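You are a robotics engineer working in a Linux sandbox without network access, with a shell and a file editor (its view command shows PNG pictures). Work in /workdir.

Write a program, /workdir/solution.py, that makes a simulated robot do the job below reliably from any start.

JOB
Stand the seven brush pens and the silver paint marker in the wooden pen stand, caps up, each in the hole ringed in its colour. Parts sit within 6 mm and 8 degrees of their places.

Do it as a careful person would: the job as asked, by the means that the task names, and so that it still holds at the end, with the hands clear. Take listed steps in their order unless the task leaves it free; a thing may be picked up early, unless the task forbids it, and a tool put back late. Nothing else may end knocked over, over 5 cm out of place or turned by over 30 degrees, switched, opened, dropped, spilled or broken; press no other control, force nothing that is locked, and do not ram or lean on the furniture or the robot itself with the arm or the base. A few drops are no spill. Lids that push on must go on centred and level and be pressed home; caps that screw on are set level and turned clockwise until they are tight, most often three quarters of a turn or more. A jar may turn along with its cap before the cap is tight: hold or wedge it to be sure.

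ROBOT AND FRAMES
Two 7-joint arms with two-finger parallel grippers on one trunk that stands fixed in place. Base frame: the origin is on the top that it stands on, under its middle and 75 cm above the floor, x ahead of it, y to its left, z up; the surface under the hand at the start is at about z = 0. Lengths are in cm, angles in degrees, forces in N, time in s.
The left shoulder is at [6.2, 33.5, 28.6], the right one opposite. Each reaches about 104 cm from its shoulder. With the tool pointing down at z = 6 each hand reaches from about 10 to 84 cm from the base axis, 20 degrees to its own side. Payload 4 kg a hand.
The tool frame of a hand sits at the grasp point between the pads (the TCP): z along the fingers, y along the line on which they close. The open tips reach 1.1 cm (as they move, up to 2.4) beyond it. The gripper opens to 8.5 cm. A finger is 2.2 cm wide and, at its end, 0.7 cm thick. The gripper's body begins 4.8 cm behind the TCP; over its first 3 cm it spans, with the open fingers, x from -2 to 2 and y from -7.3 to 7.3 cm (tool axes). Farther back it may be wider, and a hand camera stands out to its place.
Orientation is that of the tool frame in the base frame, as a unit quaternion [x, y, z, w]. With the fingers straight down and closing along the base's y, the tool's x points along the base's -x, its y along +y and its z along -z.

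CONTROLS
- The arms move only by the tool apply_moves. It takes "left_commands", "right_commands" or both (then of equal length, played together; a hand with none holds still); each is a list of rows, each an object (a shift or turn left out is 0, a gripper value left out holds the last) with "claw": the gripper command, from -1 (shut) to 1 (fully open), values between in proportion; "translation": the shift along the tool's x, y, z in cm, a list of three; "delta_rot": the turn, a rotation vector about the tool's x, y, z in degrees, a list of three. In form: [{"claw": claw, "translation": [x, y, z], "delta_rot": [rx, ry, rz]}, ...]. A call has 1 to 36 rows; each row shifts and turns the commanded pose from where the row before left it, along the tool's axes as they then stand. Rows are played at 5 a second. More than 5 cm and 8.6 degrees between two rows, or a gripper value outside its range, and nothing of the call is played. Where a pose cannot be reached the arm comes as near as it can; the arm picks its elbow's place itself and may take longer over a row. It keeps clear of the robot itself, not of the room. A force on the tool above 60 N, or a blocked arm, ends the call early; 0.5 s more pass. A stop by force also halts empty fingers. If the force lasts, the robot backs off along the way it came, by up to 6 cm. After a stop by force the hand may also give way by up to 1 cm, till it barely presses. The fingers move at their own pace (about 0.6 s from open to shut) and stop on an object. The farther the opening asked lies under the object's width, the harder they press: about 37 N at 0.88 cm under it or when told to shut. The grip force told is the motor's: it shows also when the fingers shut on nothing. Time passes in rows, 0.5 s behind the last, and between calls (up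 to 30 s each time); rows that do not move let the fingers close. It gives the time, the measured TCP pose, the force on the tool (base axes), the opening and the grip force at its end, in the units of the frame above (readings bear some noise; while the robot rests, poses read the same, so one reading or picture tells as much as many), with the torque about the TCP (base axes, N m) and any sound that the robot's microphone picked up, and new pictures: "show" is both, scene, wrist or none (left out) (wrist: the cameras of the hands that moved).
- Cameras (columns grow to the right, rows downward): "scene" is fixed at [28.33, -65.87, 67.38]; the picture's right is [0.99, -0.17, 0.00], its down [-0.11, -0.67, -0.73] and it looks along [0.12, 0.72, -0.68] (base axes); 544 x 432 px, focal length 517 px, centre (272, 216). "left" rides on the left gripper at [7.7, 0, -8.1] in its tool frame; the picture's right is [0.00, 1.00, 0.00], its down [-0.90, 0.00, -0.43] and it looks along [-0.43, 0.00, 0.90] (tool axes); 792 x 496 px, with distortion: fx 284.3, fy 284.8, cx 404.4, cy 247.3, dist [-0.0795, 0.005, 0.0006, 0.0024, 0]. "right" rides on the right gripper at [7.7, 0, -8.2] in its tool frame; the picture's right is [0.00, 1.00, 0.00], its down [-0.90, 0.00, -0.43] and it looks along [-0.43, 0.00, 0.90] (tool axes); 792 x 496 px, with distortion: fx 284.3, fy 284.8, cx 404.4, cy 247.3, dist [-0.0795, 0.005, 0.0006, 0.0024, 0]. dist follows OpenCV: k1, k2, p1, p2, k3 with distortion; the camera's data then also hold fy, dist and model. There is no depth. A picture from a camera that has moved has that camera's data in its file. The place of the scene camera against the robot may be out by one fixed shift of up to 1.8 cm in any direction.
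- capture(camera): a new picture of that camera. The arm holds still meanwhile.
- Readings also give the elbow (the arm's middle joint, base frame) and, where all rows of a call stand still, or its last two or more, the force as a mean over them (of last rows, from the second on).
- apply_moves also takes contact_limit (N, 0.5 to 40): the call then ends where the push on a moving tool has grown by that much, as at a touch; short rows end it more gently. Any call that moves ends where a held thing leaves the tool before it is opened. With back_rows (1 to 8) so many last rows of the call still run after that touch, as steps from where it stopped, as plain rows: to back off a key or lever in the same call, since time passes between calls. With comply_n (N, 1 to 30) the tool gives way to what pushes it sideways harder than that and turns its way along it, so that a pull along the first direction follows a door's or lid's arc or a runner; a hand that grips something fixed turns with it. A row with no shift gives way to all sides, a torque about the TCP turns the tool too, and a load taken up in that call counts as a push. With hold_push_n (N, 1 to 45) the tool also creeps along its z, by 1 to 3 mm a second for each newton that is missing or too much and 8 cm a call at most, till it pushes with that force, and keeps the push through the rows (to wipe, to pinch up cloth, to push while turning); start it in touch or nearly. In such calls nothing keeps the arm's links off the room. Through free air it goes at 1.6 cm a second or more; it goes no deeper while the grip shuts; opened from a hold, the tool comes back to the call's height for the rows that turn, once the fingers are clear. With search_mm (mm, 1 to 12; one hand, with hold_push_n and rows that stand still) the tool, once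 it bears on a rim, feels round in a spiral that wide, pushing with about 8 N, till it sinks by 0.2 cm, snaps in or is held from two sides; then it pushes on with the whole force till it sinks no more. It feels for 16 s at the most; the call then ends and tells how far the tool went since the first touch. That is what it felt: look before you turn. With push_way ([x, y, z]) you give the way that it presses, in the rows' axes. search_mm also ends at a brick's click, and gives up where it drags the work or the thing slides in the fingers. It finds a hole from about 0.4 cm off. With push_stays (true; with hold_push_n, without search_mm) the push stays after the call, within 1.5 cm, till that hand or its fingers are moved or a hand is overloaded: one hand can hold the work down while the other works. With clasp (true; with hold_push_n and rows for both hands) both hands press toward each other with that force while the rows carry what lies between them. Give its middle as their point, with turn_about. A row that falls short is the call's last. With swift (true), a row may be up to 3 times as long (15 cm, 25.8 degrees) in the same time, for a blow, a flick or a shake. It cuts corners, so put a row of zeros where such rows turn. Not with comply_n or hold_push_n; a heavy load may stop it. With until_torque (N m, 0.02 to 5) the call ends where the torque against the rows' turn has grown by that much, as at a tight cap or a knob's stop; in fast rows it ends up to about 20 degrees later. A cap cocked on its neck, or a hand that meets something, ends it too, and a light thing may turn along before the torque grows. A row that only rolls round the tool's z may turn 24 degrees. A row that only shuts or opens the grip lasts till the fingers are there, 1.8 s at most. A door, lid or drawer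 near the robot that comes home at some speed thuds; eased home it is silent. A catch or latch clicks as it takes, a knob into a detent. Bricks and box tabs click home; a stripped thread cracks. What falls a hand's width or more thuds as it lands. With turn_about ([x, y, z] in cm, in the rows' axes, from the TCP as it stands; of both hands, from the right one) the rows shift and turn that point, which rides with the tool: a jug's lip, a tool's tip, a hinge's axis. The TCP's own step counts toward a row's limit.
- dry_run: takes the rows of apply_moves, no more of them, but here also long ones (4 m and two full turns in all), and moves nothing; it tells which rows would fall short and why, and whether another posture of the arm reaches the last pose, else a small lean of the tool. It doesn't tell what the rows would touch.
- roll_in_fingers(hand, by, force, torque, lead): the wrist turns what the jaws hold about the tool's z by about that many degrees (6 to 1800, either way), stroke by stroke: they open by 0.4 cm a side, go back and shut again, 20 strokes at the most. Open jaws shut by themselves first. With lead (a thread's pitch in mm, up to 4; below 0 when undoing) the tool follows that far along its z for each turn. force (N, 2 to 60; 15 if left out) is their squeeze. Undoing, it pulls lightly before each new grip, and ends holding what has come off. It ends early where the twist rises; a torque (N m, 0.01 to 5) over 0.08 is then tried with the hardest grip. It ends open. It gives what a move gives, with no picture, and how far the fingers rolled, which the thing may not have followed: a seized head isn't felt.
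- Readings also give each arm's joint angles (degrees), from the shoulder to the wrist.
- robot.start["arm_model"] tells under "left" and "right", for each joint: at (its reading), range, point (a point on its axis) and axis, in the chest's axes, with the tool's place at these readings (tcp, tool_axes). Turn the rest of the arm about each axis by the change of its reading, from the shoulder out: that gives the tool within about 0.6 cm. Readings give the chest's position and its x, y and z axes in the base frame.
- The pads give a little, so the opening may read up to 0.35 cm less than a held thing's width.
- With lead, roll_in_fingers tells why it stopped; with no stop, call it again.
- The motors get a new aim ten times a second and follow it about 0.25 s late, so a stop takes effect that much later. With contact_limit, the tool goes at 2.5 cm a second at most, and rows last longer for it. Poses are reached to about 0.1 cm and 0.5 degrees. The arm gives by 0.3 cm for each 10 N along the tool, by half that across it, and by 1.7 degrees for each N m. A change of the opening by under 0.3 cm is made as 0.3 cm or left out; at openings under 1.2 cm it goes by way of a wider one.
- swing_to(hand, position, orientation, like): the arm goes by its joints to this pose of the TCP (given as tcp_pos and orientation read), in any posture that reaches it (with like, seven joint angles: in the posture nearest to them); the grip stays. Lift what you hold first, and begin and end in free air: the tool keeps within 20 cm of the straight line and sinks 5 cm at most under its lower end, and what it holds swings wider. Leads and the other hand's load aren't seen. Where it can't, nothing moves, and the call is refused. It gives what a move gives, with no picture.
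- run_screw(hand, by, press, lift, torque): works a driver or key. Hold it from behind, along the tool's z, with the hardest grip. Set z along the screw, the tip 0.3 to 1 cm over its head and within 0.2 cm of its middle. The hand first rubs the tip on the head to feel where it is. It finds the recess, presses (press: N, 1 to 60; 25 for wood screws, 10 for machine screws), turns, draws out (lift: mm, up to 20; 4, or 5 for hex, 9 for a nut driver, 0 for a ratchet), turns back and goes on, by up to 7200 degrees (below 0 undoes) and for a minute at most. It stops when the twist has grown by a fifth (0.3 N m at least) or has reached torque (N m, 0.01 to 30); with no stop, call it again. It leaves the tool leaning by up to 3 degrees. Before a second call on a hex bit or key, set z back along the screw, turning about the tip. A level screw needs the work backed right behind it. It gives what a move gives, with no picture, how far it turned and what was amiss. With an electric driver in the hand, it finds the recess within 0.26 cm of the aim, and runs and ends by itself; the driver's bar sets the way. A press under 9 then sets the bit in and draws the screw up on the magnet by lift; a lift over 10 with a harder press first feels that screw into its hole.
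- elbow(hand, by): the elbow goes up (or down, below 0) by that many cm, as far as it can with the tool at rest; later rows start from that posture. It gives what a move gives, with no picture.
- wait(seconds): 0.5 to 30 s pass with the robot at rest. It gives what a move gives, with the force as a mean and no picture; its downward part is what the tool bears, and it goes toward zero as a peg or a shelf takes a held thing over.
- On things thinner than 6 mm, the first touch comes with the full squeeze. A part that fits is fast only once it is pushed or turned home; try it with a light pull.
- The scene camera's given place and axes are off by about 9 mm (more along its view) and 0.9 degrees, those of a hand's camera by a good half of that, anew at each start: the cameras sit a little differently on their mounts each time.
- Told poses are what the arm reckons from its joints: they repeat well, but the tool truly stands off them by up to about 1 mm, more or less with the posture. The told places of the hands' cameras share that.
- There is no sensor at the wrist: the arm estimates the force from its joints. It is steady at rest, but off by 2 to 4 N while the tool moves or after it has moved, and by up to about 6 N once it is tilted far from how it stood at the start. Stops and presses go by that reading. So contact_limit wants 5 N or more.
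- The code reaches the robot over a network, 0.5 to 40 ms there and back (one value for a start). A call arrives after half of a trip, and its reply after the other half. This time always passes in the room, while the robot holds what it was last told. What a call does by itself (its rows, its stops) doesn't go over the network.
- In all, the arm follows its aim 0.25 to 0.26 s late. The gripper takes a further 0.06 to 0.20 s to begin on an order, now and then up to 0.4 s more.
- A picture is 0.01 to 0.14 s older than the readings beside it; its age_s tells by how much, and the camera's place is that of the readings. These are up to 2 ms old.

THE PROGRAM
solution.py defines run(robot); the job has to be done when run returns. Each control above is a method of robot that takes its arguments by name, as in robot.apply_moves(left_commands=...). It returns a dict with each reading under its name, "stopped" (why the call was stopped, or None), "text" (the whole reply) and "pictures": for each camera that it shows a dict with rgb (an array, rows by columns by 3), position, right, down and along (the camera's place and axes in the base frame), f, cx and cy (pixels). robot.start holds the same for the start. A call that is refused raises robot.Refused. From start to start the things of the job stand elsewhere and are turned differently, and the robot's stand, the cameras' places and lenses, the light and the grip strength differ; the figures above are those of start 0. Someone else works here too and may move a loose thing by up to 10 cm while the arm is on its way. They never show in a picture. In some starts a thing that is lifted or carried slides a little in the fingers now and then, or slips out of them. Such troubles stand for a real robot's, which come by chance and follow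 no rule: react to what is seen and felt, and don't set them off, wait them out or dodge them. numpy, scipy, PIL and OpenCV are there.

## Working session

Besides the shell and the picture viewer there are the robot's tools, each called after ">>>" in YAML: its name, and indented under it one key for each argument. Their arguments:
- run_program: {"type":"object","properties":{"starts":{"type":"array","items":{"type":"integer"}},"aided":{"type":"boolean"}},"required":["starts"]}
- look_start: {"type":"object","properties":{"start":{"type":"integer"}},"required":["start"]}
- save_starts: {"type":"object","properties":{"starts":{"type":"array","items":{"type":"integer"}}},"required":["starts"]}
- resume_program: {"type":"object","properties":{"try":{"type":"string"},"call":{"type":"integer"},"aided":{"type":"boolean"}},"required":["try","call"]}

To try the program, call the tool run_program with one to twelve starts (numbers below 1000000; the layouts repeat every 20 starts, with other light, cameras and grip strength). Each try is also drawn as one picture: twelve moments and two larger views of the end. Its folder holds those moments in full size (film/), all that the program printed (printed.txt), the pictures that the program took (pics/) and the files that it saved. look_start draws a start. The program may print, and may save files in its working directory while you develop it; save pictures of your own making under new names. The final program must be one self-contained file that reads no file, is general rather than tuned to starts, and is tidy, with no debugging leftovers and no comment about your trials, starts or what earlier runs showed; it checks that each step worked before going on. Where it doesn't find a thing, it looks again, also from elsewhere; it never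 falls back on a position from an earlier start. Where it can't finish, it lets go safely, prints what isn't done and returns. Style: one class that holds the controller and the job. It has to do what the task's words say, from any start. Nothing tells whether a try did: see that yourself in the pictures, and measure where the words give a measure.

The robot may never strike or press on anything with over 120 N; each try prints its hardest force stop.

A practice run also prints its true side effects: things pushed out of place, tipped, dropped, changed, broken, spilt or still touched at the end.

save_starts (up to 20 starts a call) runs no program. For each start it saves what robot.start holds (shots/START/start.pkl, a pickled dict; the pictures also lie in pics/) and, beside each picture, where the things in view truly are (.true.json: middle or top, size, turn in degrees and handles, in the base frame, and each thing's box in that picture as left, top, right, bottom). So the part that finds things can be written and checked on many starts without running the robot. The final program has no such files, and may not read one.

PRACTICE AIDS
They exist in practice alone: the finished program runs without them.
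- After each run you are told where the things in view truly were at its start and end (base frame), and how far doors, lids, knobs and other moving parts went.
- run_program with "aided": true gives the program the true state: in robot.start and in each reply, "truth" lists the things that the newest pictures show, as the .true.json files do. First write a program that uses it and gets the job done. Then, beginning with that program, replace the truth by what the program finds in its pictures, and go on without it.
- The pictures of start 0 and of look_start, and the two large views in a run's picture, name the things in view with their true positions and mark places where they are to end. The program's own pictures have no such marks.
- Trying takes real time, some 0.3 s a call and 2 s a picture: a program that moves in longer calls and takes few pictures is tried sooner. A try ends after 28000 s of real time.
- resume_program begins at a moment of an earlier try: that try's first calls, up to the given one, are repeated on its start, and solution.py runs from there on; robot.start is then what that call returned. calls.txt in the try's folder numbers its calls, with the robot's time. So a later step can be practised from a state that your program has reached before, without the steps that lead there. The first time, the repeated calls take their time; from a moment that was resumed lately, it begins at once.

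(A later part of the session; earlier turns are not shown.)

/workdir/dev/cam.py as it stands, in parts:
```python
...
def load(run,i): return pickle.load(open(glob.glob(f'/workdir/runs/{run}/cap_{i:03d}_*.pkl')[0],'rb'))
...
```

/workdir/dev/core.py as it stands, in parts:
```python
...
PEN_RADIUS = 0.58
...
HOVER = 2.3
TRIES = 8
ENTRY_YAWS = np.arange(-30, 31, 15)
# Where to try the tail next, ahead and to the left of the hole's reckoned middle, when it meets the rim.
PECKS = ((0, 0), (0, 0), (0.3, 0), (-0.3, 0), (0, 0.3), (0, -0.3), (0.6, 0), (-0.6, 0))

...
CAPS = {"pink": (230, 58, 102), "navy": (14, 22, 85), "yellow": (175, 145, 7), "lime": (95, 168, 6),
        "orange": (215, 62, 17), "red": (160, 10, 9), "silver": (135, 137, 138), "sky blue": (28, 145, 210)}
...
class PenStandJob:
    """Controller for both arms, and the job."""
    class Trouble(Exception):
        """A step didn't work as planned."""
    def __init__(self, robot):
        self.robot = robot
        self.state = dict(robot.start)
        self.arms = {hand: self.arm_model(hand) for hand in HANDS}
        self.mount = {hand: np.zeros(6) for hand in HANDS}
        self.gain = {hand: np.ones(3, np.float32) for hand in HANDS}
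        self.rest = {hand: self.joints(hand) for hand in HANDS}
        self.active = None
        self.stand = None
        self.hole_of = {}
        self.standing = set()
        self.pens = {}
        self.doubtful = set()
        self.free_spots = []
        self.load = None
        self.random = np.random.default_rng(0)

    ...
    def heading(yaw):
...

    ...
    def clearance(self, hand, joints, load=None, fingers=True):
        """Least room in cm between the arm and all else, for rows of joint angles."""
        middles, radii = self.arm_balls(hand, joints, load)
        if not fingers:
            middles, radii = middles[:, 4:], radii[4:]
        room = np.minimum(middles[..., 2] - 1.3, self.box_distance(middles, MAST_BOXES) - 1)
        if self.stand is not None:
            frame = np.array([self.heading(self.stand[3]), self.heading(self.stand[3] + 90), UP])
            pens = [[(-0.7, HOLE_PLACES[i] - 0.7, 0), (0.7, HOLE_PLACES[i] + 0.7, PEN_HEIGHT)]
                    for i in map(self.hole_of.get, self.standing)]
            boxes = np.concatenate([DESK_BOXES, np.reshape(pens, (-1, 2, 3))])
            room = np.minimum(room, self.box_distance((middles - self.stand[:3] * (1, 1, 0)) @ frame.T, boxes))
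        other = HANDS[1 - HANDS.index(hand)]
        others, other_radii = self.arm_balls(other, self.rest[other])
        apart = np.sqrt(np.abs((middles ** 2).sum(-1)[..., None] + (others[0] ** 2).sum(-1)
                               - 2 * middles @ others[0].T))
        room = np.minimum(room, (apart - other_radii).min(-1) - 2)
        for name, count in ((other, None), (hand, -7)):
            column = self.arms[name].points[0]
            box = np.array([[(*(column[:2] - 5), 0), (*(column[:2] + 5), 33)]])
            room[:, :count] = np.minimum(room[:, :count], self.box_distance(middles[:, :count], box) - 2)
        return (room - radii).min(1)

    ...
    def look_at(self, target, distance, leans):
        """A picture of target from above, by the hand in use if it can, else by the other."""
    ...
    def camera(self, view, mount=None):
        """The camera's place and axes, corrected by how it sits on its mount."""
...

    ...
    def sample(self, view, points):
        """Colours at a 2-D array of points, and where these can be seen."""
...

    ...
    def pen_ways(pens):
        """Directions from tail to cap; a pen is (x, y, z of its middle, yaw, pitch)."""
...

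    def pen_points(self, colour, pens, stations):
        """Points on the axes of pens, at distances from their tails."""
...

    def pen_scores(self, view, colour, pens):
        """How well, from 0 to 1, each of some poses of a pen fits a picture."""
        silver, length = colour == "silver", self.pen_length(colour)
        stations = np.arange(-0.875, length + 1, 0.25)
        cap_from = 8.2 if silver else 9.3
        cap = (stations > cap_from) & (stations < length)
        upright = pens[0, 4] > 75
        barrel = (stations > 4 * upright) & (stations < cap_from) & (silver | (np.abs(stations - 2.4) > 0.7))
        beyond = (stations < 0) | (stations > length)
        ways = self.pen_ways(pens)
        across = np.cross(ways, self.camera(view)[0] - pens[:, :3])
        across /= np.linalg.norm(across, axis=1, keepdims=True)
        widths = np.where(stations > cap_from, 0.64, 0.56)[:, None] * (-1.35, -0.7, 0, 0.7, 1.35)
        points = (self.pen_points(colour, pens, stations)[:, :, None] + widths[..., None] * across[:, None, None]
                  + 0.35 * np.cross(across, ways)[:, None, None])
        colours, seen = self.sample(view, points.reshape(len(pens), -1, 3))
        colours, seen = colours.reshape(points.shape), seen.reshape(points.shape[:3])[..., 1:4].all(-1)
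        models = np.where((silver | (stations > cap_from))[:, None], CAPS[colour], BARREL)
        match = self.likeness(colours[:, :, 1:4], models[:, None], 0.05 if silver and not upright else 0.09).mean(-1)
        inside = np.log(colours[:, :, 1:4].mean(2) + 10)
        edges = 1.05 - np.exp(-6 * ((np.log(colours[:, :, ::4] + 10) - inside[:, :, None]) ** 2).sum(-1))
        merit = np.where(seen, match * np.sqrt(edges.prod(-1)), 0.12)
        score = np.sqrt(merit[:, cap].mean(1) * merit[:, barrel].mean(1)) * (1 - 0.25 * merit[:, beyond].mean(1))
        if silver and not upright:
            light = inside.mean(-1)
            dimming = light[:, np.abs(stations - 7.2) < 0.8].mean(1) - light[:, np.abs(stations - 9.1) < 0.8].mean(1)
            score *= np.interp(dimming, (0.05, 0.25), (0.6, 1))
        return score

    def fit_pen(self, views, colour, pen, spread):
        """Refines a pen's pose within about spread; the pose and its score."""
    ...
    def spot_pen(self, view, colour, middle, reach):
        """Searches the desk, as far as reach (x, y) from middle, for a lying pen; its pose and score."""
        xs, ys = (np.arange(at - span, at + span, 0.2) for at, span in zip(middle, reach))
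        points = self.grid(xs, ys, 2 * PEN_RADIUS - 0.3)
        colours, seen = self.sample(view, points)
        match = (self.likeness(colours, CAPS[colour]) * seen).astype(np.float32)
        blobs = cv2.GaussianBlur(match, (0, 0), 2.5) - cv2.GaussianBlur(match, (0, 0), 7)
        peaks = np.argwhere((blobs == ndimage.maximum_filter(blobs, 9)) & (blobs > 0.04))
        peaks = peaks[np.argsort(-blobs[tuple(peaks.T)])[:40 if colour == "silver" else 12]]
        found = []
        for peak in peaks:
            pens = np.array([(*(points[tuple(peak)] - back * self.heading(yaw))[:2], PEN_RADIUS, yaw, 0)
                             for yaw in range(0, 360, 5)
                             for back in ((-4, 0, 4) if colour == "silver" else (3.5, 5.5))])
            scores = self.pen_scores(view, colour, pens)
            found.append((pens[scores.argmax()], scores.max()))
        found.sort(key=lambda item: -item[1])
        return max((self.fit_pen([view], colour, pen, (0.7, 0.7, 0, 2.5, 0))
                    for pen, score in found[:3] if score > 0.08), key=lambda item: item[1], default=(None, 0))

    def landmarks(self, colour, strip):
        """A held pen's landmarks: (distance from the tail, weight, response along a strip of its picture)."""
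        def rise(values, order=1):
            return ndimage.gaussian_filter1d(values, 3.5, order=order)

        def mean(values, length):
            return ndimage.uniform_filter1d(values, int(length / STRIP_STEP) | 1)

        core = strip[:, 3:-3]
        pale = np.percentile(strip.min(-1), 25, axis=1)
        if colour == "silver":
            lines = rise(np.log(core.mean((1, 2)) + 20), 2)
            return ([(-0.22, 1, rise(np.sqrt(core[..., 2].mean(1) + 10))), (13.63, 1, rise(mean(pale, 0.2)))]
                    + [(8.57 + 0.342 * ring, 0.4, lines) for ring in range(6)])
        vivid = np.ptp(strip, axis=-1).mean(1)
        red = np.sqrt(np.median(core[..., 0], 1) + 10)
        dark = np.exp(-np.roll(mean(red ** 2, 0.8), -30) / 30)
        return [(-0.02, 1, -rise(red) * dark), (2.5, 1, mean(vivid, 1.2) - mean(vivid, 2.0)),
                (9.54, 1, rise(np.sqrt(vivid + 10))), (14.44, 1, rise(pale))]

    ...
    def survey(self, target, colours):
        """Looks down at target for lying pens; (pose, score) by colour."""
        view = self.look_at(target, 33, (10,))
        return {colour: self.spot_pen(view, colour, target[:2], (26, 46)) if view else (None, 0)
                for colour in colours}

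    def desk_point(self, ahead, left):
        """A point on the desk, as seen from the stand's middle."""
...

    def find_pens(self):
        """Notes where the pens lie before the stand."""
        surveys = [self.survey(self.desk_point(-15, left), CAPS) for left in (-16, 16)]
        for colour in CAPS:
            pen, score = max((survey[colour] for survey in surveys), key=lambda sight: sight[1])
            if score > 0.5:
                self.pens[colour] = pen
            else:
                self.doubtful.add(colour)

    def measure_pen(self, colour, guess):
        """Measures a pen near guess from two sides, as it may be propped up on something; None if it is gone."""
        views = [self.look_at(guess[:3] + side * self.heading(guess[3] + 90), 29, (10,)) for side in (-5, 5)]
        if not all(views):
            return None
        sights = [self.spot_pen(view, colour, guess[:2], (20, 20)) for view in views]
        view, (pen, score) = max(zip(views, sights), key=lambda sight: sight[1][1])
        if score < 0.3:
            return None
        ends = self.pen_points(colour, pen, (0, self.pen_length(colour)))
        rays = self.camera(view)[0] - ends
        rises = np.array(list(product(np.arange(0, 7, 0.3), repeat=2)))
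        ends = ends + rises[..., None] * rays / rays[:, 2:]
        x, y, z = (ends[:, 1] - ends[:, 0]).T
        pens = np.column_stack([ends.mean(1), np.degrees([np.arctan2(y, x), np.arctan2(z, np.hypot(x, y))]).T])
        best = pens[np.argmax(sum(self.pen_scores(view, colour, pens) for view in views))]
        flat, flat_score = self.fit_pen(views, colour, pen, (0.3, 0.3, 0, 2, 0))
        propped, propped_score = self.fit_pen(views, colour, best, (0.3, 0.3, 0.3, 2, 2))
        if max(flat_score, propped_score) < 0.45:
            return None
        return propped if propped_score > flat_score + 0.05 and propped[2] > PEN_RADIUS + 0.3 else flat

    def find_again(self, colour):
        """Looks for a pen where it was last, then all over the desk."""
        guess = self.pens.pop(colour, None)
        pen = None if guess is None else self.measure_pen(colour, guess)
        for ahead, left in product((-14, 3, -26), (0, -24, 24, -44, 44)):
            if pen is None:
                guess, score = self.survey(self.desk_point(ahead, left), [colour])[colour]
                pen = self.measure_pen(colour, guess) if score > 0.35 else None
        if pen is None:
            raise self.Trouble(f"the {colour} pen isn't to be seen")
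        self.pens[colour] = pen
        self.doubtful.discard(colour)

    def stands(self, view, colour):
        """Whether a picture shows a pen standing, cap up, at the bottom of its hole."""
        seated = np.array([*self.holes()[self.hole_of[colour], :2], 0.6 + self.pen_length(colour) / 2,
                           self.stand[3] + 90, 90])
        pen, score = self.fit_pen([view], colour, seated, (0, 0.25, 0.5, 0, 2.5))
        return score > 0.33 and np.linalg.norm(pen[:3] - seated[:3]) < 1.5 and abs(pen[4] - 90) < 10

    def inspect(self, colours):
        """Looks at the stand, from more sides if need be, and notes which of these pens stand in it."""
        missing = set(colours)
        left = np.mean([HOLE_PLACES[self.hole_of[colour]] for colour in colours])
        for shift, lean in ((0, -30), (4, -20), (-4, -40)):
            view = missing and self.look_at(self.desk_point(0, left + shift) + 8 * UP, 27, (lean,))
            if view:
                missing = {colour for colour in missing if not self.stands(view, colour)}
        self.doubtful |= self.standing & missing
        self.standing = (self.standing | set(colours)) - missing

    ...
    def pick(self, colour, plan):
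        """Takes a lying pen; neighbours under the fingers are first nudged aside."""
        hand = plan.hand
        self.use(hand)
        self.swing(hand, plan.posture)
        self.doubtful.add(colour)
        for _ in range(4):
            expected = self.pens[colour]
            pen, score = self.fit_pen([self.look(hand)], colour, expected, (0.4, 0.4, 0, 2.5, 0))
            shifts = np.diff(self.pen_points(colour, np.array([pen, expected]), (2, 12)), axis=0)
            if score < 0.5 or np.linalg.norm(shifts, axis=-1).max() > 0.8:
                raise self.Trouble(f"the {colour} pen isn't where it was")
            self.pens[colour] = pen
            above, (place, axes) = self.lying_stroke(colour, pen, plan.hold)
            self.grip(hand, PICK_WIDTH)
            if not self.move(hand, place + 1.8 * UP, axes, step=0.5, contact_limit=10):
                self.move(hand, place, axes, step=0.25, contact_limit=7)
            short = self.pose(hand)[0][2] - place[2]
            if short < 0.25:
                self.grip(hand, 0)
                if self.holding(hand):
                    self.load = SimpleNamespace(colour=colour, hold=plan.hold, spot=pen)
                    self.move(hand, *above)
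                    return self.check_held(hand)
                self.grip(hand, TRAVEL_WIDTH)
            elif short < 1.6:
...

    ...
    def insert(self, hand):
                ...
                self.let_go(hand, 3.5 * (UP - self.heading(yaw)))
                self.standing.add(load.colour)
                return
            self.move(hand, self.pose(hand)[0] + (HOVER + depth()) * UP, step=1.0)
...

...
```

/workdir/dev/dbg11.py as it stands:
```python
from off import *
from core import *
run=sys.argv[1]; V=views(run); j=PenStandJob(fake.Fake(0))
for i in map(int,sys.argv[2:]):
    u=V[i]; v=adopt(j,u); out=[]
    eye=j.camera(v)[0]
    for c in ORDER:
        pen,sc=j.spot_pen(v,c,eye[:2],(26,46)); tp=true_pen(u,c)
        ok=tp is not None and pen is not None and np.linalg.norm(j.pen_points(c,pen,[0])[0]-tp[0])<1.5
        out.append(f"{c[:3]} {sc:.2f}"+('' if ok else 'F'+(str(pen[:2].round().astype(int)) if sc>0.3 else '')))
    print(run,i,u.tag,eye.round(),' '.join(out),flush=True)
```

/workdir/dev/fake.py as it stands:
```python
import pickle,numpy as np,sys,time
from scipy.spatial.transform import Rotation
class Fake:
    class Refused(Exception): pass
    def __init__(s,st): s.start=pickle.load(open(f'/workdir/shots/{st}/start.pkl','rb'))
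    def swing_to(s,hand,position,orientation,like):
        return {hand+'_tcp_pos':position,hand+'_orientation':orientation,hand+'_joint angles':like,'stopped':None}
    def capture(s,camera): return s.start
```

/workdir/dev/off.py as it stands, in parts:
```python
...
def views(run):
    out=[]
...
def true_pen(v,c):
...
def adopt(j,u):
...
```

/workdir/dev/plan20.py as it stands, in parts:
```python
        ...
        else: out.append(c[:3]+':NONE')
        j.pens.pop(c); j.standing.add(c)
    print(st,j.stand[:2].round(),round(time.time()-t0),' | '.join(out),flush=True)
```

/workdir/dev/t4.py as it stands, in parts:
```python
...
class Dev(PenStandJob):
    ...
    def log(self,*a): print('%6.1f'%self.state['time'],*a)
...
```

```bash
cd /workdir/dev; cat > dbg12.py <<'E'
from off import *
from core import *
def cues(j,v,pen):
    st=np.arange(0,13.4,0.1); w=j.pen_ways(pen); ac=np.cross(w,j.camera(v)[0]-pen[:3]); ac/=np.linalg.norm(ac)
    col,seen=j.sample(v,j.pen_points('silver',pen,st)[:,None]+np.array([-.39,0,.39])[:,None]*ac+0.35*np.cross(ac,w))
    L=np.log(col.mean(1)+10); m=lambda a,b:L[(st>a)&(st<b)].mean(0)
    d=m(6.4,8)-m(8.3,9.9); d2=m(10.3,11.2)-m(8.3,9.9)
    return np.array([d.mean(),d[0]-d[1],d2.mean(),d2[0]-d2[1],np.std(np.log(col[10:80]+10).mean((0,2)))])
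for run,idx in (('012_start8',[10,11,12,13,14,18,15,22,25,42,43,45,46,47,48,49,50,51,52]),('012_start13',[10,11,12,13,14,16,18,19,20,21,15,17,24,27,30])):
    V=views(run); j=PenStandJob(fake.Fake(0))
    for i in idx:
        u=V[i]; v=adopt(j,u); pen,sc=j.spot_pen(v,'silver',j.camera(v)[0][:2],(26,46)); tp=true_pen(u,'silver')
        ok=tp is not None and np.linalg.norm(j.pen_points('silver',pen,[0])[0]-tp[0])<1.5
        print(run,i,ok,'%.2f'%sc,cues(j,v,pen))
E
python dbg12.py
```

```text
012_start8 10 True 0.83 [0.2  0.07 0.27 0.03 0.24]
012_start8 11 True 0.88 [0.19 0.07 0.17 0.04 0.04]
012_start8 12 True 0.84 [0.22 0.06 0.18 0.04 0.12]
012_start8 13 True 0.68 [0.31 0.05 0.24 0.04 0.38]
012_start8 14 True 0.78 [0.24 0.06 0.28 0.03 0.31]
012_start8 18 True 0.90 [0.23 0.06 0.18 0.06 0.03]
012_start8 15 False 0.51 [ 0.09 -0.   -0.14  0.    0.15]
012_start8 22 False 0.42 [ 0.26 -0.06  0.02  0.05  0.75]
012_start8 25 False 0.45 [ 0.18 -0.03 -0.07  0.04  0.07]
012_start8 42 False 0.42 [ 0.24 -0.02 -0.22  0.06  0.16]
012_start8 43 False 0.40 [ 0.17 -0.03 -0.16  0.03  0.07]
012_start8 45 False 0.50 [ 0.27 -0.01 -1.33 -0.17  0.67]
012_start8 46 False 0.49 [ 0.24 -0.02 -0.21 -0.01  0.49]
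012_start8 47 False 0.66 [ 0.31 -0.02 -0.03 -0.01  0.23]
012_start8 48 False 0.55 [ 0.25 -0.01 -0.2   0.01  0.44]
012_start8 49 False 0.58 [ 0.15 -0.02 -0.11  0.05  0.01]
012_start8 50 False 0.51 [ 0.14  0.01 -1.08 -0.1   0.73]
012_start8 51 False 0.52 [ 0.28 -0.03 -0.04 -0.03  0.76]
012_start8 52 False 0.48 [ 0.37  0.02 -1.4  -0.08  0.67]
012_start13 10 True 0.77 [0.18 0.11 0.19 0.07 0.22]
012_start13 11 True 0.90 [0.18 0.08 0.16 0.05 0.03]
012_start13 12 True 0.80 [0.15 0.09 0.15 0.06 0.15]
012_start13 13 True 0.77 [0.2  0.08 0.23 0.05 0.28]
012_start13 14 True 0.85 [0.2  0.09 0.14 0.07 0.07]
012_start13 16 True 0.62 [0.23 0.07 0.15 0.06 0.17]
012_start13 18 True 0.84 [0.19 0.08 0.16 0.06 0.18]
012_start13 19 True 0.88 [0.2  0.08 0.14 0.06 0.09]
012_start13 20 True 0.83 [0.18 0.07 0.22 0.05 0.09]
012_start13 21 True 0.90 [0.18 0.07 0.18 0.05 0.05]
012_start13 15 False 0.46 [0.51 0.05 0.94 0.04 0.63]
012_start13 17 False 0.50 [ 0.22 -0.01 -0.09  0.    0.07]
012_start13 24 False 0.50 [0.55 0.05 0.6  0.04 0.7 ]
012_start13 27 False 0.49 [ 0.39 -0.48  0.06 -0.05  0.12]
012_start13 30 False 0.57 [ 0.17 -0.04 -0.08  0.03  0.12]
```

```bash
cd /workdir/dev; python - <<'E'
s=open('core.py').read()
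old=s[s.index("            light = inside.mean(-1)\n"):s.index("        return score\n")]
new='''            before, rings, after = (inside[:, (stations > start) & (stations < end), 0].mean(1)
                                    for start, end in ((6.4, 8.0), (8.3, 9.9), (10.3, 11.2)))
            score *= np.interp(np.minimum(before, after) - rings, (0.02, 0.15), (0.5, 1))
'''
s=s.replace(old,new)
old=s[s.index("        found.sort(key=lambda item: -item[1])"):s.index("    def landmarks(")]
new='''        found.sort(key=lambda sight: -sight[1])
        sights = [self.fit_pen([view], colour, pen, (0.7, 0.7, 0, 2.5, 0)) for pen, score in found[:3] if score > 0.05]
        if colour == "silver":
            sights += [self.fit_pen([view], colour, pen + (0, 0, 0, 180, 0), (0.4, 0.4, 0, 1.5, 0)) for pen, _ in sights]
        return max(sights, key=lambda sight: sight[1], default=(None, 0))

'''
s=s.replace(old,new)
old=s[s.index("    def find_again(self, colour):"):s.index("    def stands(self")]
new='''    def find_again(self, colour):
        """Looks for a pen where it was last, then all over the desk; faint sightings are tried last."""
        guess = self.pens.pop(colour, None)
        pen = None if guess is None else self.measure_pen(colour, guess, 0.55)
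        sights = []
        for ahead, left in SEARCH_POINTS:
            if pen is None:
                sights.append(self.survey(self.desk_point(ahead, left), [colour])[colour])
                pen = self.measure_pen(colour, sights[-1][0], 0.55) if sights[-1][1] > 0.5 else None
        for guess, score in sorted(sights, key=lambda sight: -sight[1])[:3]:
            if pen is None and score > 0.3:
                pen = self.measure_pen(colour, guess, 0.4)
        if pen is None:
            raise self.Trouble(f"the {colour} pen isn't to be seen")
        self.pens[colour] = pen
        self.doubtful.discard(colour)
        self.barred.discard(colour)

'''
s=s.replace(old,new)
s=s.replace("def measure_pen(self, colour, guess):","def measure_pen(self, colour, guess, least):")
s=s.replace("if max(flat_score, propped_score) < 0.45:","if max(flat_score, propped_score) < least:")
s=s.replace("TRIES = 8\n","""TRIES = 8
# Where to look for a lost pen: ahead and to the left of the stand's middle.
SEARCH_POINTS = ((-11, 0), (-11, -24), (-11, 24), (5, -12), (5, 12), (-26, -14), (-26, 14), (-9, -46), (-9, 46))
""")
s=s.replace("self.desk_point(-15, left), CAPS) for left in (-16, 16)]","self.desk_point(-13, left), CAPS) for left in (-16, 16)]")
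s=s.replace("view = self.look_at(target, 33, (10,))","view = self.look_at(target, 34, (10,))")
s=s.replace('''        pen, score = self.fit_pen([view], colour, seated, (0, 0.25, 0.5, 0, 2.5))
        return score > 0.33 and''','''        pen, score = self.fit_pen([view], colour, seated, (0, 0.25, 0 if colour == "silver" else 0.5, 0, 2.5))
        return score > 0.28 and''')
s=s.replace('''        self.doubtful |= self.standing & missing
''','''        self.doubtful |= missing
''')
s=s.replace("map(self.hole_of.get, self.standing)","map(self.hole_of.get, self.barred)")
s=s.replace('''        self.standing = set()
''','''        self.standing = set()
        self.barred = set()
''')
s=s.replace("                self.standing.add(load.colour)\n                return","                self.barred.add(load.colour)\n                return")
s=s.replace('''            self.standing.add(load.colour)
            self.inspect([load.colour])''','''            self.barred.add(load.colour)
        if self.barred - self.standing:
            self.inspect(self.barred - self.standing)''')
s=s.replace("if score < 0.5 or np.linalg.norm(shifts","if score < 0.42 or np.linalg.norm(shifts")
s=s.replace("            if score > 0.5:\n                self.pens[colour] = pen","            if score > 0.55:\n                self.pens[colour] = pen")
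open('core.py','w').write(s)
s=open('plan20.py').read().replace("j.standing.add(c)","j.barred.add(c)"); open('plan20.py','w').write(s)
E
python dbg12.py | cut -c1-30 | paste - - -; cat core.py t4.py > ../solution.py
```

```text
012_start8 10 True 0.83 [0.2  	012_start8 11 True 0.88 [0.19 	012_start8 12 True 0.84 [0.21 
012_start8 13 True 0.66 [0.33 	012_start8 14 True 0.78 [0.24 	012_start8 18 True 0.90 [0.23 
012_start8 15 False 0.50 [-0.0	012_start8 22 False 0.42 [ 0.2	012_start8 25 False 0.30 [ 0.0
012_start8 42 False 0.43 [0.17	012_start8 43 False 0.42 [ 0.1	012_start8 45 False 0.49 [0.19
012_start8 46 False 0.46 [0.04	012_start8 47 False 0.47 [ 0.1	012_start8 48 False 0.42 [-0.0
012_start8 49 False 0.51 [0.24	012_start8 50 False 0.51 [0.22	012_start8 51 False 0.36 [ 0.3
012_start8 52 False 0.47 [0.96	012_start13 10 False 0.49 [0.1	012_start13 11 True 0.90 [0.17
012_start13 12 True 0.83 [0.14	012_start13 13 True 0.77 [0.2 	012_start13 14 True 0.86 [0.19
012_start13 16 False 0.58 [0.1	012_start13 18 True 0.84 [0.19	012_start13 19 True 0.87 [0.21
012_start13 20 True 0.83 [0.18	012_start13 21 True 0.90 [0.18	012_start13 15 False 0.48 [0.2
012_start13 17 False 0.39 [-0.	012_start13 24 False 0.51 [0.2	012_start13 27 False 0.55 [0.1
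012_start13 30 False 0.33 [-0.		
```

```bash
cd /workdir/dev; python - <<'E'
s=open('core.py').read()
old=s[s.index("        found = []\n        for peak in peaks:"):s.index("    def landmarks(")]
new='''
        def best_through(point, yaws, backs):
            pens = np.array([(*(point - back * self.heading(yaw))[:2], PEN_RADIUS, yaw, 0)
                             for yaw in yaws for back in backs])
            scores = self.pen_scores(view, colour, pens)
            return SimpleNamespace(point=point, pen=pens[scores.argmax()], score=scores.max())

        backs = (-4, 0, 4) if colour == "silver" else (3.5, 5.5)
        rough = [best_through(points[tuple(peak)], range(0, 360, 4), backs) for peak in peaks]
        finer = [best_through(seed.point, seed.pen[3] + np.add.outer((0, 180), (-3, -1, 1, 3)).ravel(),
                              np.arange(-7, 7, 0.4))
                 for seed in sorted(rough, key=lambda seed: -seed.score)[:10] if seed.score > 0.05]
        sights = [self.fit_pen([view], colour, seed.pen, (0.35, 0.35, 0, 2, 0))
                  for seed in sorted(finer, key=lambda seed: -seed.score)[:3]]
        return max(sights, key=lambda sight: sight[1], default=(None, 0))

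'''
s=s.replace(old,new)
open('core.py','w').write(s)
E
export OMP_NUM_THREADS=1 OPENBLAS_NUM_THREADS=1; (time python dbg12.py | cut -c1-28 | paste - - - - ) & python dbg11.py 012_start13 10 11 12 13 14 16; wait; cat core.py t4.py > ../solution.py
```

```text
012_start13 10 survey [27. -9. 33.] pin 0.85 nav 0.76 yel 0.81 lim 0.80 ora 0.75 red 0.73 sil 0.78 sky 0.70
012_start13 11 survey [27. 22. 32.] pin 0.73 nav 0.69 yel 0.77 lim 0.85 ora 0.83 red 0.79 sil 0.90 sky 0.35
012_start13 12 survey [28.  6. 32.] pin 0.76 nav 0.79 yel 0.81 lim 0.81 ora 0.82 red 0.81 sil 0.83 sky 0.27F
012_start13 13 survey [ 28. -16.  33.] pin 0.85 nav 0.78 yel 0.78 lim 0.77 ora 0.72 red 0.69 sil 0.77 sky 0.67
012_start13 14 survey [28. 30. 32.] pin 0.70 nav 0.65 yel 0.73 lim 0.83 ora 0.78 red 0.75 sil 0.86 sky 0.30F[36 28]
012_start13 16 survey [47.  9. 33.] pin 0.68 nav 0.52 yel 0.56 lim 0.57 ora 0.69 red 0.36F[37  4] sil 0.61 sky 0.17F
012_start8 10 True 0.83 [0.2	012_start8 11 True 0.88 [0.1	012_start8 12 True 0.84 [0.2	012_start8 13 True 0.68 [0.3
012_start8 14 True 0.78 [0.2	012_start8 18 True 0.90 [0.2	012_start8 15 False 0.58 [ 0	012_start8 22 False 0.42 [ 0
012_start8 25 False 0.46 [0.	012_start8 42 False 0.44 [0.	012_start8 43 False 0.45 [ 0	012_start8 45 False 0.48 [ 0
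012_start8 46 False 0.46 [0.	012_start8 47 False 0.47 [ 0	012_start8 48 False 0.42 [-0	012_start8 49 False 0.49 [1.
012_start8 50 False 0.49 [ 0	012_start8 51 False 0.32 [ 1	012_start8 52 False 0.47 [0.	012_start13 10 True 0.78 [0.
012_start13 11 True 0.90 [0.	012_start13 12 True 0.83 [0.	012_start13 13 True 0.77 [0.	012_start13 14 True 0.86 [0.
012_start13 16 True 0.62 [0.	012_start13 18 True 0.84 [0.	012_start13 19 True 0.87 [0.	012_start13 20 True 0.83 [0.
012_start13 21 True 0.90 [0.	012_start13 15 False 0.52 [ 	012_start13 17 False 0.41 [ 	012_start13 24 False 0.51 [0
012_start13 27 False 0.56 [0	012_start13 30 False 0.40 [ 		
real	0m40.057s
user	0m34.878s
sys	0m2.849s
```

>>> run_program:
  starts: [100,101,102,103,104,105,106,107]
  aided: true

```text
start 100: the program ran to its end; ended at 391 s after 184 calls; force stops 0; side effects: none; picture: runs/013_start100/film.png
truly, at the start (base frame, cm): sky blue brush pen middle [30.8, 17.5, 0.6], turned -127.0 degrees; paint marker middle [29.6, 8.2, 0.6], turned -112.0 degrees; red brush pen middle [25.8, 5.6, 0.6], turned -99.0 degrees; orange brush pen middle [37.6, -4.6, 0.6], turned 161.0 degrees; lime brush pen middle [34.9, -2.3, 0.6], turned 175.0 degrees; yellow brush pen middle [26.9, -17.2, 0.6], turned -73.0 degrees; navy brush pen middle [28.8, -20.1, 0.6], turned -66.0 degrees; pink brush pen middle [33.4, -28.7, 0.6], turned -62.0 degrees; pen pot middle [50.0, 22.0, 4.9], turned -90.0 degrees; dial middle [44.0, 35.0, 4.8], turned to 0.0 degrees (shut 0.0, open 355.0); sky blue pen cap middle [35.0, 14.5, 0.6], turned -127.0 degrees; kitchen timer middle [44.0, 35.0, 1.7], turned -80.0 degrees; paint marker cap middle [34.9, 6.1, 0.6], turned -112.0 degrees; desk lamp plug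 middle [66.3, 37.0, 13.0], turned -90.0 degrees; red pen cap middle [30.9, 4.7, 0.6], turned -99.0 degrees; pink pen cap middle [37.9, -26.3, 0.7], turned -62.0 degrees
truly, at the end (base frame, cm): sky blue brush pen middle [45.2, 9.8, 7.1], turned -105.0 degrees; paint marker middle [45.0, 6.0, 6.9], turned -105.0 degrees; red brush pen middle [44.8, 1.9, 7.1], turned -120.0 degrees; orange brush pen middle [45.0, -2.0, 7.1], turned -75.0 degrees; lime brush pen middle [45.0, -6.1, 7.1], turned -119.0 degrees; yellow brush pen middle [45.0, -10.0, 7.1], turned -75.0 degrees; navy brush pen middle [44.7, -14.0, 7.1], turned -89.0 degrees; pink brush pen middle [45.2, -17.8, 7.1], turned -89.0 degrees; pink pen cap middle [45.3, -17.7, 12.3], turned -89.0 degrees; navy pen cap middle [44.4, -13.9, 12.2], turned -89.0 degrees; pencil sketch middle [20.5, 35.0, 0.0], its own corners [[13.3, 42.9, 0.0], [14.5, 26.2, 0.0], [27.7, 27.1, 0.0], [26.5, 43.8, 0.0]], 100% lying open; yellow pen cap middle [44.9, -10.0, 12.3], turned -75.0 degrees; sky blue pen cap middle [45.4, 9.7, 12.3], turned -105.0 degrees; blank sheet middle [20.0, -42.5, 0.0], its own corners [[14.2, -33.6, 0.0], [12.7, -50.3, 0.0], [25.8, -51.4, 0.0], [27.3, -34.7, 0.0]], 100% lying open; dial middle [44.0, 35.0, 4.8], turned to 0.0 degrees (shut 0.0, open 355.0); ruler middle [32.5, 39.0, 0.2], turned -93.0 degrees
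truly, parts that move: dial turns from 0 (shut) to 355 (open) degrees: 0 at the start, 0 to 0 on the way, 0 at the end
All eight pens stand in their holes.
 387.7

start 101: the program ran to its end; ended at 417 s after 213 calls; force stops 0; side effects: none; picture: runs/013_start101/film.png
truly, at the start (base frame, cm): sky blue brush pen middle [39.0, 21.3, 0.6], turned -88.0 degrees; paint marker middle [34.6, 13.2, 0.6], turned -112.0 degrees; red brush pen middle [30.8, 10.6, 0.6], turned -99.0 degrees; orange brush pen middle [42.1, -0.5, 0.6], turned 164.0 degrees; lime brush pen middle [39.9, 2.7, 0.6], turned 175.0 degrees; yellow brush pen middle [31.9, -12.2, 0.6], turned -73.0 degrees; navy brush pen middle [41.9, -23.6, 0.6], turned -66.0 degrees; pink brush pen middle [33.5, -17.6, 0.6], turned -66.0 degrees; pink pen cap middle [38.2, -15.5, 0.7], turned -66.0 degrees; navy pen cap middle [46.5, -21.4, 0.7], turned -66.0 degrees; yellow pen cap middle [36.8, -10.7, 0.7], turned -73.0 degrees; orange pen cap middle [40.8, -5.4, 0.7], turned 164.0 degrees; sky blue pen cap middle [44.1, 21.6, 0.6], turned -88.0 degrees; pen pot middle [55.0, 27.0, 4.9], turned -90.0 degrees; lime pen cap middle [39.6, -2.4, 0.6], turned 175.0 degrees; paint marker cap middle [39.9, 11.1, 0.6], turned -112.0 degrees
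truly, at the end (base frame, cm): sky blue brush pen middle [50.1, 15.0, 7.1], turned -89.0 degrees; paint marker middle [50.0, 11.0, 6.9], turned -105.0 degrees; red brush pen middle [50.1, 7.0, 7.1], turned -119.0 degrees; orange brush pen middle [50.0, 3.0, 7.1], turned -119.0 degrees; lime brush pen middle [49.6, -0.8, 7.1], turned -119.0 degrees; yellow brush pen middle [49.7, -5.2, 7.1], turned -61.0 degrees; navy brush pen middle [49.9, -9.0, 7.1], turned -59.0 degrees; pink brush pen middle [50.1, -12.8, 7.1], turned -59.0 degrees; blank sheet middle [25.0, -37.5, 0.0], its own corners [[19.2, -28.6, 0.0], [17.7, -45.3, 0.0], [30.8, -46.4, 0.0], [32.3, -29.7, 0.0]], 100% lying open; pencil sketch middle [25.5, 40.0, 0.0], its own corners [[18.3, 47.9, 0.0], [19.5, 31.2, 0.0], [32.7, 32.1, 0.0], [31.5, 48.8, 0.0]], 100% lying open; sky blue pen cap middle [50.1, 15.1, 12.3], turned -89.0 degrees
truly, parts that move: dial turns from 0 (shut) to 355 (open) degrees: 0 at the start, 0 to 0 on the way, 0 at the end
All eight pens stand in their holes.
 413.2

start 102: the program ran to its end; ended at 398 s after 185 calls; force stops 0; side effects: none; picture: runs/013_start102/film.png
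truly, at the start (base frame, cm): sky blue brush pen middle [35.6, 20.6, 0.6], turned -112.0 degrees; paint marker middle [34.6, 13.2, 0.6], turned -112.0 degrees; red brush pen middle [30.8, 10.6, 0.6], turned -99.0 degrees; orange brush pen middle [42.1, -0.5, 0.6], turned 164.0 degrees; lime brush pen middle [39.9, 2.7, 0.6], turned 175.0 degrees; yellow brush pen middle [25.7, -10.2, 0.6], turned -94.0 degrees; navy brush pen middle [44.1, -24.4, 0.6], turned -59.0 degrees; pink brush pen middle [28.2, -18.1, 0.6], turned -92.0 degrees; orange pen cap middle [40.8, -5.4, 0.7], turned 164.0 degrees; lime pen cap middle [39.6, -2.4, 0.6], turned 175.0 degrees; navy pen cap middle [48.5, -21.7, 0.7], turned -59.0 degrees; pink pen cap middle [33.4, -18.3, 0.7], turned -92.0 degrees; yellow pen cap middle [30.8, -10.5, 0.7], turned -94.0 degrees; dish of blue paint middle [60.0, -13.0, 1.5], turned -90.0 degrees; sky blue pen cap middle [40.4, 18.8, 0.6], turned -112.0 degrees; paint marker cap middle [39.9, 11.1, 0.6], turned -112.0 degrees
truly, at the end (base frame, cm): sky blue brush pen middle [49.8, 15.2, 7.1], turned -119.0 degrees; paint marker middle [50.0, 11.0, 6.9], turned -104.0 degrees; red brush pen middle [50.2, 6.8, 7.1], turned -119.0 degrees; orange brush pen middle [49.9, 3.0, 7.1], turned -120.0 degrees; lime brush pen middle [50.1, -1.0, 7.1], turned -119.0 degrees; yellow brush pen middle [49.9, -5.1, 7.1], turned -60.0 degrees; navy brush pen middle [49.9, -9.2, 7.1], turned -59.0 degrees; pink brush pen middle [50.0, -13.0, 7.1], turned -89.0 degrees; blank sheet middle [25.0, -37.5, 0.0], its own corners [[19.2, -28.6, 0.0], [17.7, -45.3, 0.0], [30.8, -46.4, 0.0], [32.3, -29.7, 0.0]], 100% lying open; sky blue pen cap middle [49.6, 15.4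, 12.3], turned -119.0 degrees; pencil sketch middle [25.5, 40.0, 0.0], its own corners [[18.3, 47.9, 0.0], [19.5, 31.2, 0.0], [32.7, 32.1, 0.0], [31.5, 48.8, 0.0]], 100% lying open; pink pen cap middle [50.0, -13.1, 12.3], turned -89.0 degrees
truly, parts that move: dial turns from 0 (shut) to 355 (open) degrees: 0 at the start, 0 to 0 on the way, 0 at the end
All eight pens stand in their holes.
 394.9

start 103: the program ran to its end; ended at 385 s after 185 calls; force stops 0; side effects: none; picture: runs/013_start103/film.png
truly, at the start (base frame, cm): sky blue brush pen middle [29.7, 24.9, 0.6], turned -102.0 degrees; paint marker middle [29.6, 18.2, 0.6], turned -112.0 degrees; red brush pen middle [22.5, 15.9, 0.6], turned -94.0 degrees; orange brush pen middle [37.1, 4.5, 0.6], turned 164.0 degrees; lime brush pen middle [34.9, 7.7, 0.6], turned 175.0 degrees; yellow brush pen middle [26.9, -7.2, 0.6], turned -73.0 degrees; navy brush pen middle [37.7, -20.0, 0.6], turned -98.0 degrees; pink brush pen middle [27.8, -12.6, 0.6], turned -67.0 degrees; pen pot middle [50.0, 32.0, 4.9], turned -90.0 degrees; orange pen cap middle [35.8, -0.4, 0.7], turned 164.0 degrees; dial middle [44.0, 45.0, 4.8], turned to 0.0 degrees (shut 0.0, open 355.0); yellow pen cap middle [31.8, -5.7, 0.7], turned -73.0 degrees; pink pen cap middle [32.5, -10.6, 0.7], turned -67.0 degrees; lime pen cap middle [34.6, 2.6, 0.6], turned 175.0 degrees; desk lamp plug middle [66.3, 47.0, 13.0], turned -90.0 degrees; kitchen timer middle [44.0, 45.0, 1.7], turned -80.0 degrees
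truly, at the end (base frame, cm): sky blue brush pen middle [44.9, 20.2, 7.1], turned -74.0 degrees; paint marker middle [45.0, 16.0, 6.9], turned -90.0 degrees; red brush pen middle [45.0, 12.0, 7.1], turned -88.0 degrees; orange brush pen middle [45.1, 7.7, 7.1], turned -104.0 degrees; lime brush pen middle [45.0, 4.1, 7.1], turned -104.0 degrees; yellow brush pen middle [45.0, 0.0, 7.1], turned -60.0 degrees; navy brush pen middle [44.9, -4.0, 7.1], turned -119.0 degrees; pink brush pen middle [45.0, -8.0, 7.1], turned -74.0 degrees; sky blue pen cap middle [44.7, 20.6, 12.2], turned -74.0 degrees; paint marker cap middle [45.0, 16.0, 12.6], turned -90.0 degrees; red pen cap middle [45.0, 11.9, 12.3], turned -88.0 degrees; blank sheet middle [20.0, -32.5, 0.0], its own corners [[14.2, -23.6, 0.0], [12.7, -40.3, 0.0], [25.8, -41.4, 0.0], [27.3, -24.7, 0.0]], 100% lying open; pink pen cap middle [45.0, -8.1, 12.3], turned -74.0 degrees; orange pen cap middle [45.1, 7.4, 12.3], turned -104.0 degrees; pencil sketch middle [20.5, 45.0, 0.0], its own corners [[13.3, 52.9, 0.0], [14.5, 36.2, 0.0], [27.7, 37.1, 0.0], [26.5, 53.8, 0.0]], 100% lying open
truly, parts that move: dial turns from 0 (shut) to 355 (open) degrees: 0 at the start, 0 to 0 on the way, 0 at the end
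All eight pens stand in their holes.
 381.2

start 104: the program ran to its end; ended at 464 s after 204 calls; force stops 0; side effects: none; picture: runs/013_start104/film.png
truly, at the start (base frame, cm): sky blue brush pen middle [28.8, 6.1, 0.6], turned -115.0 degrees; paint marker middle [31.4, 10.8, 0.6], turned -132.0 degrees; red brush pen middle [25.8, 0.6, 0.6], turned -99.0 degrees; orange brush pen middle [37.1, -10.5, 0.6], turned 164.0 degrees; lime brush pen middle [34.9, -7.3, 0.6], turned 175.0 degrees; yellow brush pen middle [38.2, -32.6, 0.6], turned -83.0 degrees; navy brush pen middle [28.8, -25.1, 0.6], turned -65.0 degrees; pink brush pen middle [28.5, -27.6, 0.6], turned -66.0 degrees; pen pot middle [50.0, 17.0, 4.9], turned -90.0 degrees; pink pen cap middle [33.2, -25.5, 0.7], turned -66.0 degrees; navy pen cap middle [33.5, -22.9, 0.7], turned -65.0 degrees; paint marker cap middle [35.6, 7.1, 0.6], turned -132.0 degrees; yellow pen cap middle [43.3, -31.9, 0.7], turned -83.0 degrees; sky blue pen cap middle [33.5, 4.0, 0.6], turned -115.0 degrees; orange pen cap middle [35.8, -15.4, 0.7], turned 164.0 degrees; dial middle [44.0, 30.0, 4.8], turned to 0.0 degrees (shut 0.0, open 355.0)
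truly, at the end (base frame, cm): sky blue brush pen middle [45.0, 5.2, 7.1], turned -105.0 degrees; paint marker middle [45.0, 1.0, 6.9], turned -119.0 degrees; red brush pen middle [45.0, -3.0, 7.1], turned -119.0 degrees; orange brush pen middle [45.1, -7.1, 7.1], turned -74.0 degrees; lime brush pen middle [45.0, -10.9, 7.1], turned -119.0 degrees; yellow brush pen middle [45.0, -15.0, 7.1], turned -119.0 degrees; navy brush pen middle [45.0, -19.0, 7.1], turned -104.0 degrees; pink brush pen middle [45.0, -23.0, 7.1], turned -22.0 degrees; pink pen cap middle [45.0, -23.1, 12.3], turned -22.0 degrees; navy pen cap middle [45.0, -18.9, 12.3], turned -104.0 degrees; yellow pen cap middle [45.0, -14.9, 12.3], turned -119.0 degrees; pencil sketch middle [20.5, 30.0, 0.0], its own corners [[13.3, 37.9, 0.0], [14.5, 21.2, 0.0], [27.7, 22.1, 0.0], [26.5, 38.8, 0.0]], 100% lying open; lime pen cap middle [45.1, -10.9, 12.3], turned -119.0 degrees; ruler middle [32.5, 34.0, 0.2], turned -93.0 degrees; orange pen cap middle [45.0, -7.0, 12.3], turned -74.0 degrees; drawing marker cap middle [19.4, -13.4, 0.6], turned 101.0 degrees
truly, parts that move: dial turns from 0 (shut) to 355 (open) degrees: 0 at the start, 0 to 0 on the way, 0 at the end
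Trouble: the pink pen isn't where it was.
All eight pens stand in their holes.
 460.1

start 105: the program ran to its end; ended at 424 s after 195 calls; force stops 0; side effects: none; picture: runs/013_start105/film.png
truly, at the start (base frame, cm): sky blue brush pen middle [38.7, 23.1, 0.6], turned -119.0 degrees; paint marker middle [34.6, 18.2, 0.6], turned -112.0 degrees; red brush pen middle [30.8, 15.6, 0.6], turned -99.0 degrees; orange brush pen middle [42.1, 4.5, 0.6], turned 164.0 degrees; lime brush pen middle [39.9, 7.7, 0.6], turned 175.0 degrees; yellow brush pen middle [31.9, -7.2, 0.6], turned -73.0 degrees; navy brush pen middle [33.8, -10.1, 0.6], turned -66.0 degrees; pink brush pen middle [41.9, -17.1, 0.6], turned -77.0 degrees; navy pen cap middle [38.5, -7.9, 0.7], turned -66.0 degrees; orange pen cap middle [40.8, -0.4, 0.7], turned 164.0 degrees; sky blue pen cap middle [43.3, 20.7, 0.6], turned -119.0 degrees; yellow pen cap middle [36.8, -5.7, 0.7], turned -73.0 degrees; paint marker cap middle [39.9, 16.1, 0.6], turned -112.0 degrees; pink pen cap middle [46.9, -16.0, 0.7], turned -77.0 degrees; lime pen cap middle [39.6, 2.6, 0.6], turned 175.0 degrees; red pen cap middle [35.9, 14.6, 0.6], turned -99.0 degrees
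truly, at the end (base frame, cm): sky blue brush pen middle [50.0, 20.0, 7.1], turned -89.0 degrees; paint marker middle [50.0, 16.0, 6.9], turned -120.0 degrees; red brush pen middle [50.0, 12.0, 7.1], turned -105.0 degrees; orange brush pen middle [50.0, 8.0, 7.1], turned -120.0 degrees; lime brush pen middle [50.0, 4.0, 7.1], turned -120.0 degrees; yellow brush pen middle [50.1, 0.0, 7.1], turned -60.0 degrees; navy brush pen middle [49.8, -4.2, 7.1], turned -58.0 degrees; pink brush pen middle [49.9, -8.1, 7.1], turned -59.0 degrees; blank sheet middle [25.0, -32.5, 0.0], its own corners [[19.2, -23.6, 0.0], [17.7, -40.3, 0.0], [30.8, -41.4, 0.0], [32.3, -24.7, 0.0]], 100% lying open; sky blue pen cap middle [50.0, 20.1, 12.3], turned -89.0 degrees; paint marker cap middle [50.1, 16.1, 12.6], turned -120.0 degrees
truly, parts that move: dial turns from 0 (shut) to 355 (open) degrees: 0 at the start, 0 to 0 on the way, 0 at the end
All eight pens stand in their holes.
 420.3

start 106: the program ran to its end; ended at 525 s after 210 calls; force stops 0; side effects: none; picture: runs/013_start106/film.png
truly, at the start (base frame, cm): sky blue brush pen middle [28.8, 6.1, 0.6], turned -115.0 degrees; paint marker middle [29.6, 3.2, 0.6], turned -112.0 degrees; red brush pen middle [25.8, 0.6, 0.6], turned -99.0 degrees; orange brush pen middle [37.1, -10.5, 0.6], turned 164.0 degrees; lime brush pen middle [34.9, -7.3, 0.6], turned 175.0 degrees; yellow brush pen middle [26.9, -22.2, 0.6], turned -73.0 degrees; navy brush pen middle [35.4, -31.1, 0.6], turned -43.0 degrees; pink brush pen middle [23.5, -28.9, 0.6], turned -89.0 degrees; pen pot middle [50.0, 17.0, 4.9], turned -90.0 degrees; sky blue pen cap middle [33.5, 4.0, 0.6], turned -115.0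 degrees; paint marker cap middle [34.9, 1.1, 0.6], turned -112.0 degrees; red pen cap middle [30.9, -0.3, 0.6], turned -99.0 degrees; lid middle [57.0, -62.0, 21.0], turned -90.0 degrees; navy pen cap middle [38.9, -27.3, 0.7], turned -43.0 degrees; dial middle [44.0, 30.0, 4.8], turned to 0.0 degrees (shut 0.0, open 355.0); rinsing glass middle [52.0, -49.0, 4.6], turned -90.0 degrees
truly, at the end (base frame, cm): sky blue brush pen middle [44.9, 5.2, 7.1], turned -105.0 degrees; paint marker middle [45.0, 1.0, 6.9], turned 106.0 degrees; red brush pen middle [45.0, -3.0, 7.1], turned -119.0 degrees; orange brush pen middle [45.0, -7.0, 7.1], turned -74.0 degrees; lime brush pen middle [45.0, -11.0, 7.1], turned -89.0 degrees; yellow brush pen middle [44.7, -15.0, 7.1], turned -89.0 degrees; navy brush pen middle [44.9, -19.1, 7.1], turned -102.0 degrees; pink brush pen middle [45.0, -23.0, 7.1], turned -104.0 degrees; pink pen cap middle [44.9, -23.1, 12.3], turned -104.0 degrees; navy pen cap middle [44.9, -19.1, 12.3], turned -102.0 degrees; yellow pen cap middle [44.4, -14.9, 12.2], turned -89.0 degrees; pencil sketch middle [20.5, 30.0, 0.0], its own corners [[13.3, 37.9, 0.0], [14.5, 21.2, 0.0], [27.7, 22.1, 0.0], [26.5, 38.8, 0.0]], 100% lying open; lime pen cap middle [45.0, -10.9, 12.3], turned -89.0 degrees; ruler middle [32.5, 34.0, 0.2], turned -93.0 degrees; orange pen cap middle [45.0, -7.0, 12.3], turned -74.0 degrees; drawing marker cap middle [19.4, -13.4, 0.6], turned 101.0 degrees
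truly, parts that move: dial turns from 0 (shut) to 355 (open) degrees: 0 at the start, 0 to 0 on the way, 0 at the end
Trouble: the silver pen isn't where it was.
All eight pens stand in their holes.
 521.8

start 107: the program ran to its end; ended at 412 s after 186 calls; force stops 0; side effects: none; picture: runs/013_start107/film.png
truly, at the start (base frame, cm): sky blue brush pen middle [33.9, 16.1, 0.6], turned -115.0 degrees; paint marker middle [35.3, 20.5, 0.6], turned -107.0 degrees; red brush pen middle [29.3, 9.7, 0.6], turned -88.0 degrees; orange brush pen middle [42.1, -0.5, 0.6], turned 164.0 degrees; lime brush pen middle [39.9, 2.7, 0.6], turned 175.0 degrees; yellow brush pen middle [31.9, -12.2, 0.6], turned -73.0 degrees; navy brush pen middle [33.8, -15.1, 0.6], turned -66.0 degrees; pink brush pen middle [40.2, -23.3, 0.6], turned -48.0 degrees; pen pot middle [55.0, 27.0, 4.9], turned -90.0 degrees; paint marker cap middle [40.8, 18.9, 0.6], turned -107.0 degrees; dial middle [49.0, 40.0, 4.8], turned to 0.0 degrees (shut 0.0, open 355.0); sky blue pen cap middle [38.6, 14.0, 0.6], turned -115.0 degrees; pink pen cap middle [44.1, -19.9, 0.7], turned -48.0 degrees; navy pen cap middle [38.5, -12.9, 0.7], turned -66.0 degrees; desk lamp plug middle [71.3, 42.0, 13.0], turned -90.0 degrees; kitchen timer middle [49.0, 40.0, 1.7], turned -80.0 degrees
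truly, at the end (base frame, cm): sky blue brush pen middle [50.0, 15.0, 7.1], turned -117.0 degrees; paint marker middle [50.0, 10.9, 6.9], turned -104.0 degrees; red brush pen middle [50.0, 7.0, 7.1], turned -118.0 degrees; orange brush pen middle [49.7, 3.0, 7.1], turned -88.0 degrees; lime brush pen middle [49.8, -0.8, 7.1], turned -120.0 degrees; yellow brush pen middle [50.1, -4.8, 7.1], turned -58.0 degrees; navy brush pen middle [49.8, -8.9, 7.1], turned -58.0 degrees; pink brush pen middle [50.0, -13.0, 7.1], turned -58.0 degrees; blank sheet middle [25.0, -37.5, 0.0], its own corners [[19.2, -28.6, 0.0], [17.7, -45.3, 0.0], [30.8, -46.4, 0.0], [32.3, -29.7, 0.0]], 100% lying open; pencil sketch middle [25.5, 40.0, 0.0], its own corners [[18.3, 47.9, 0.0], [19.5, 31.2, 0.0], [32.7, 32.1, 0.0], [31.5, 48.8, 0.0]], 100% lying open; sky blue pen cap middle [50.0, 15.0, 12.3], turned -117.0 degrees; pink pen cap middle [50.0, -13.0, 12.3], turned -58.0 degrees
truly, parts that move: dial turns from 0 (shut) to 355 (open) degrees: 0 at the start, 0 to 0 on the way, 0 at the end
All eight pens stand in their holes.
 409.1
```

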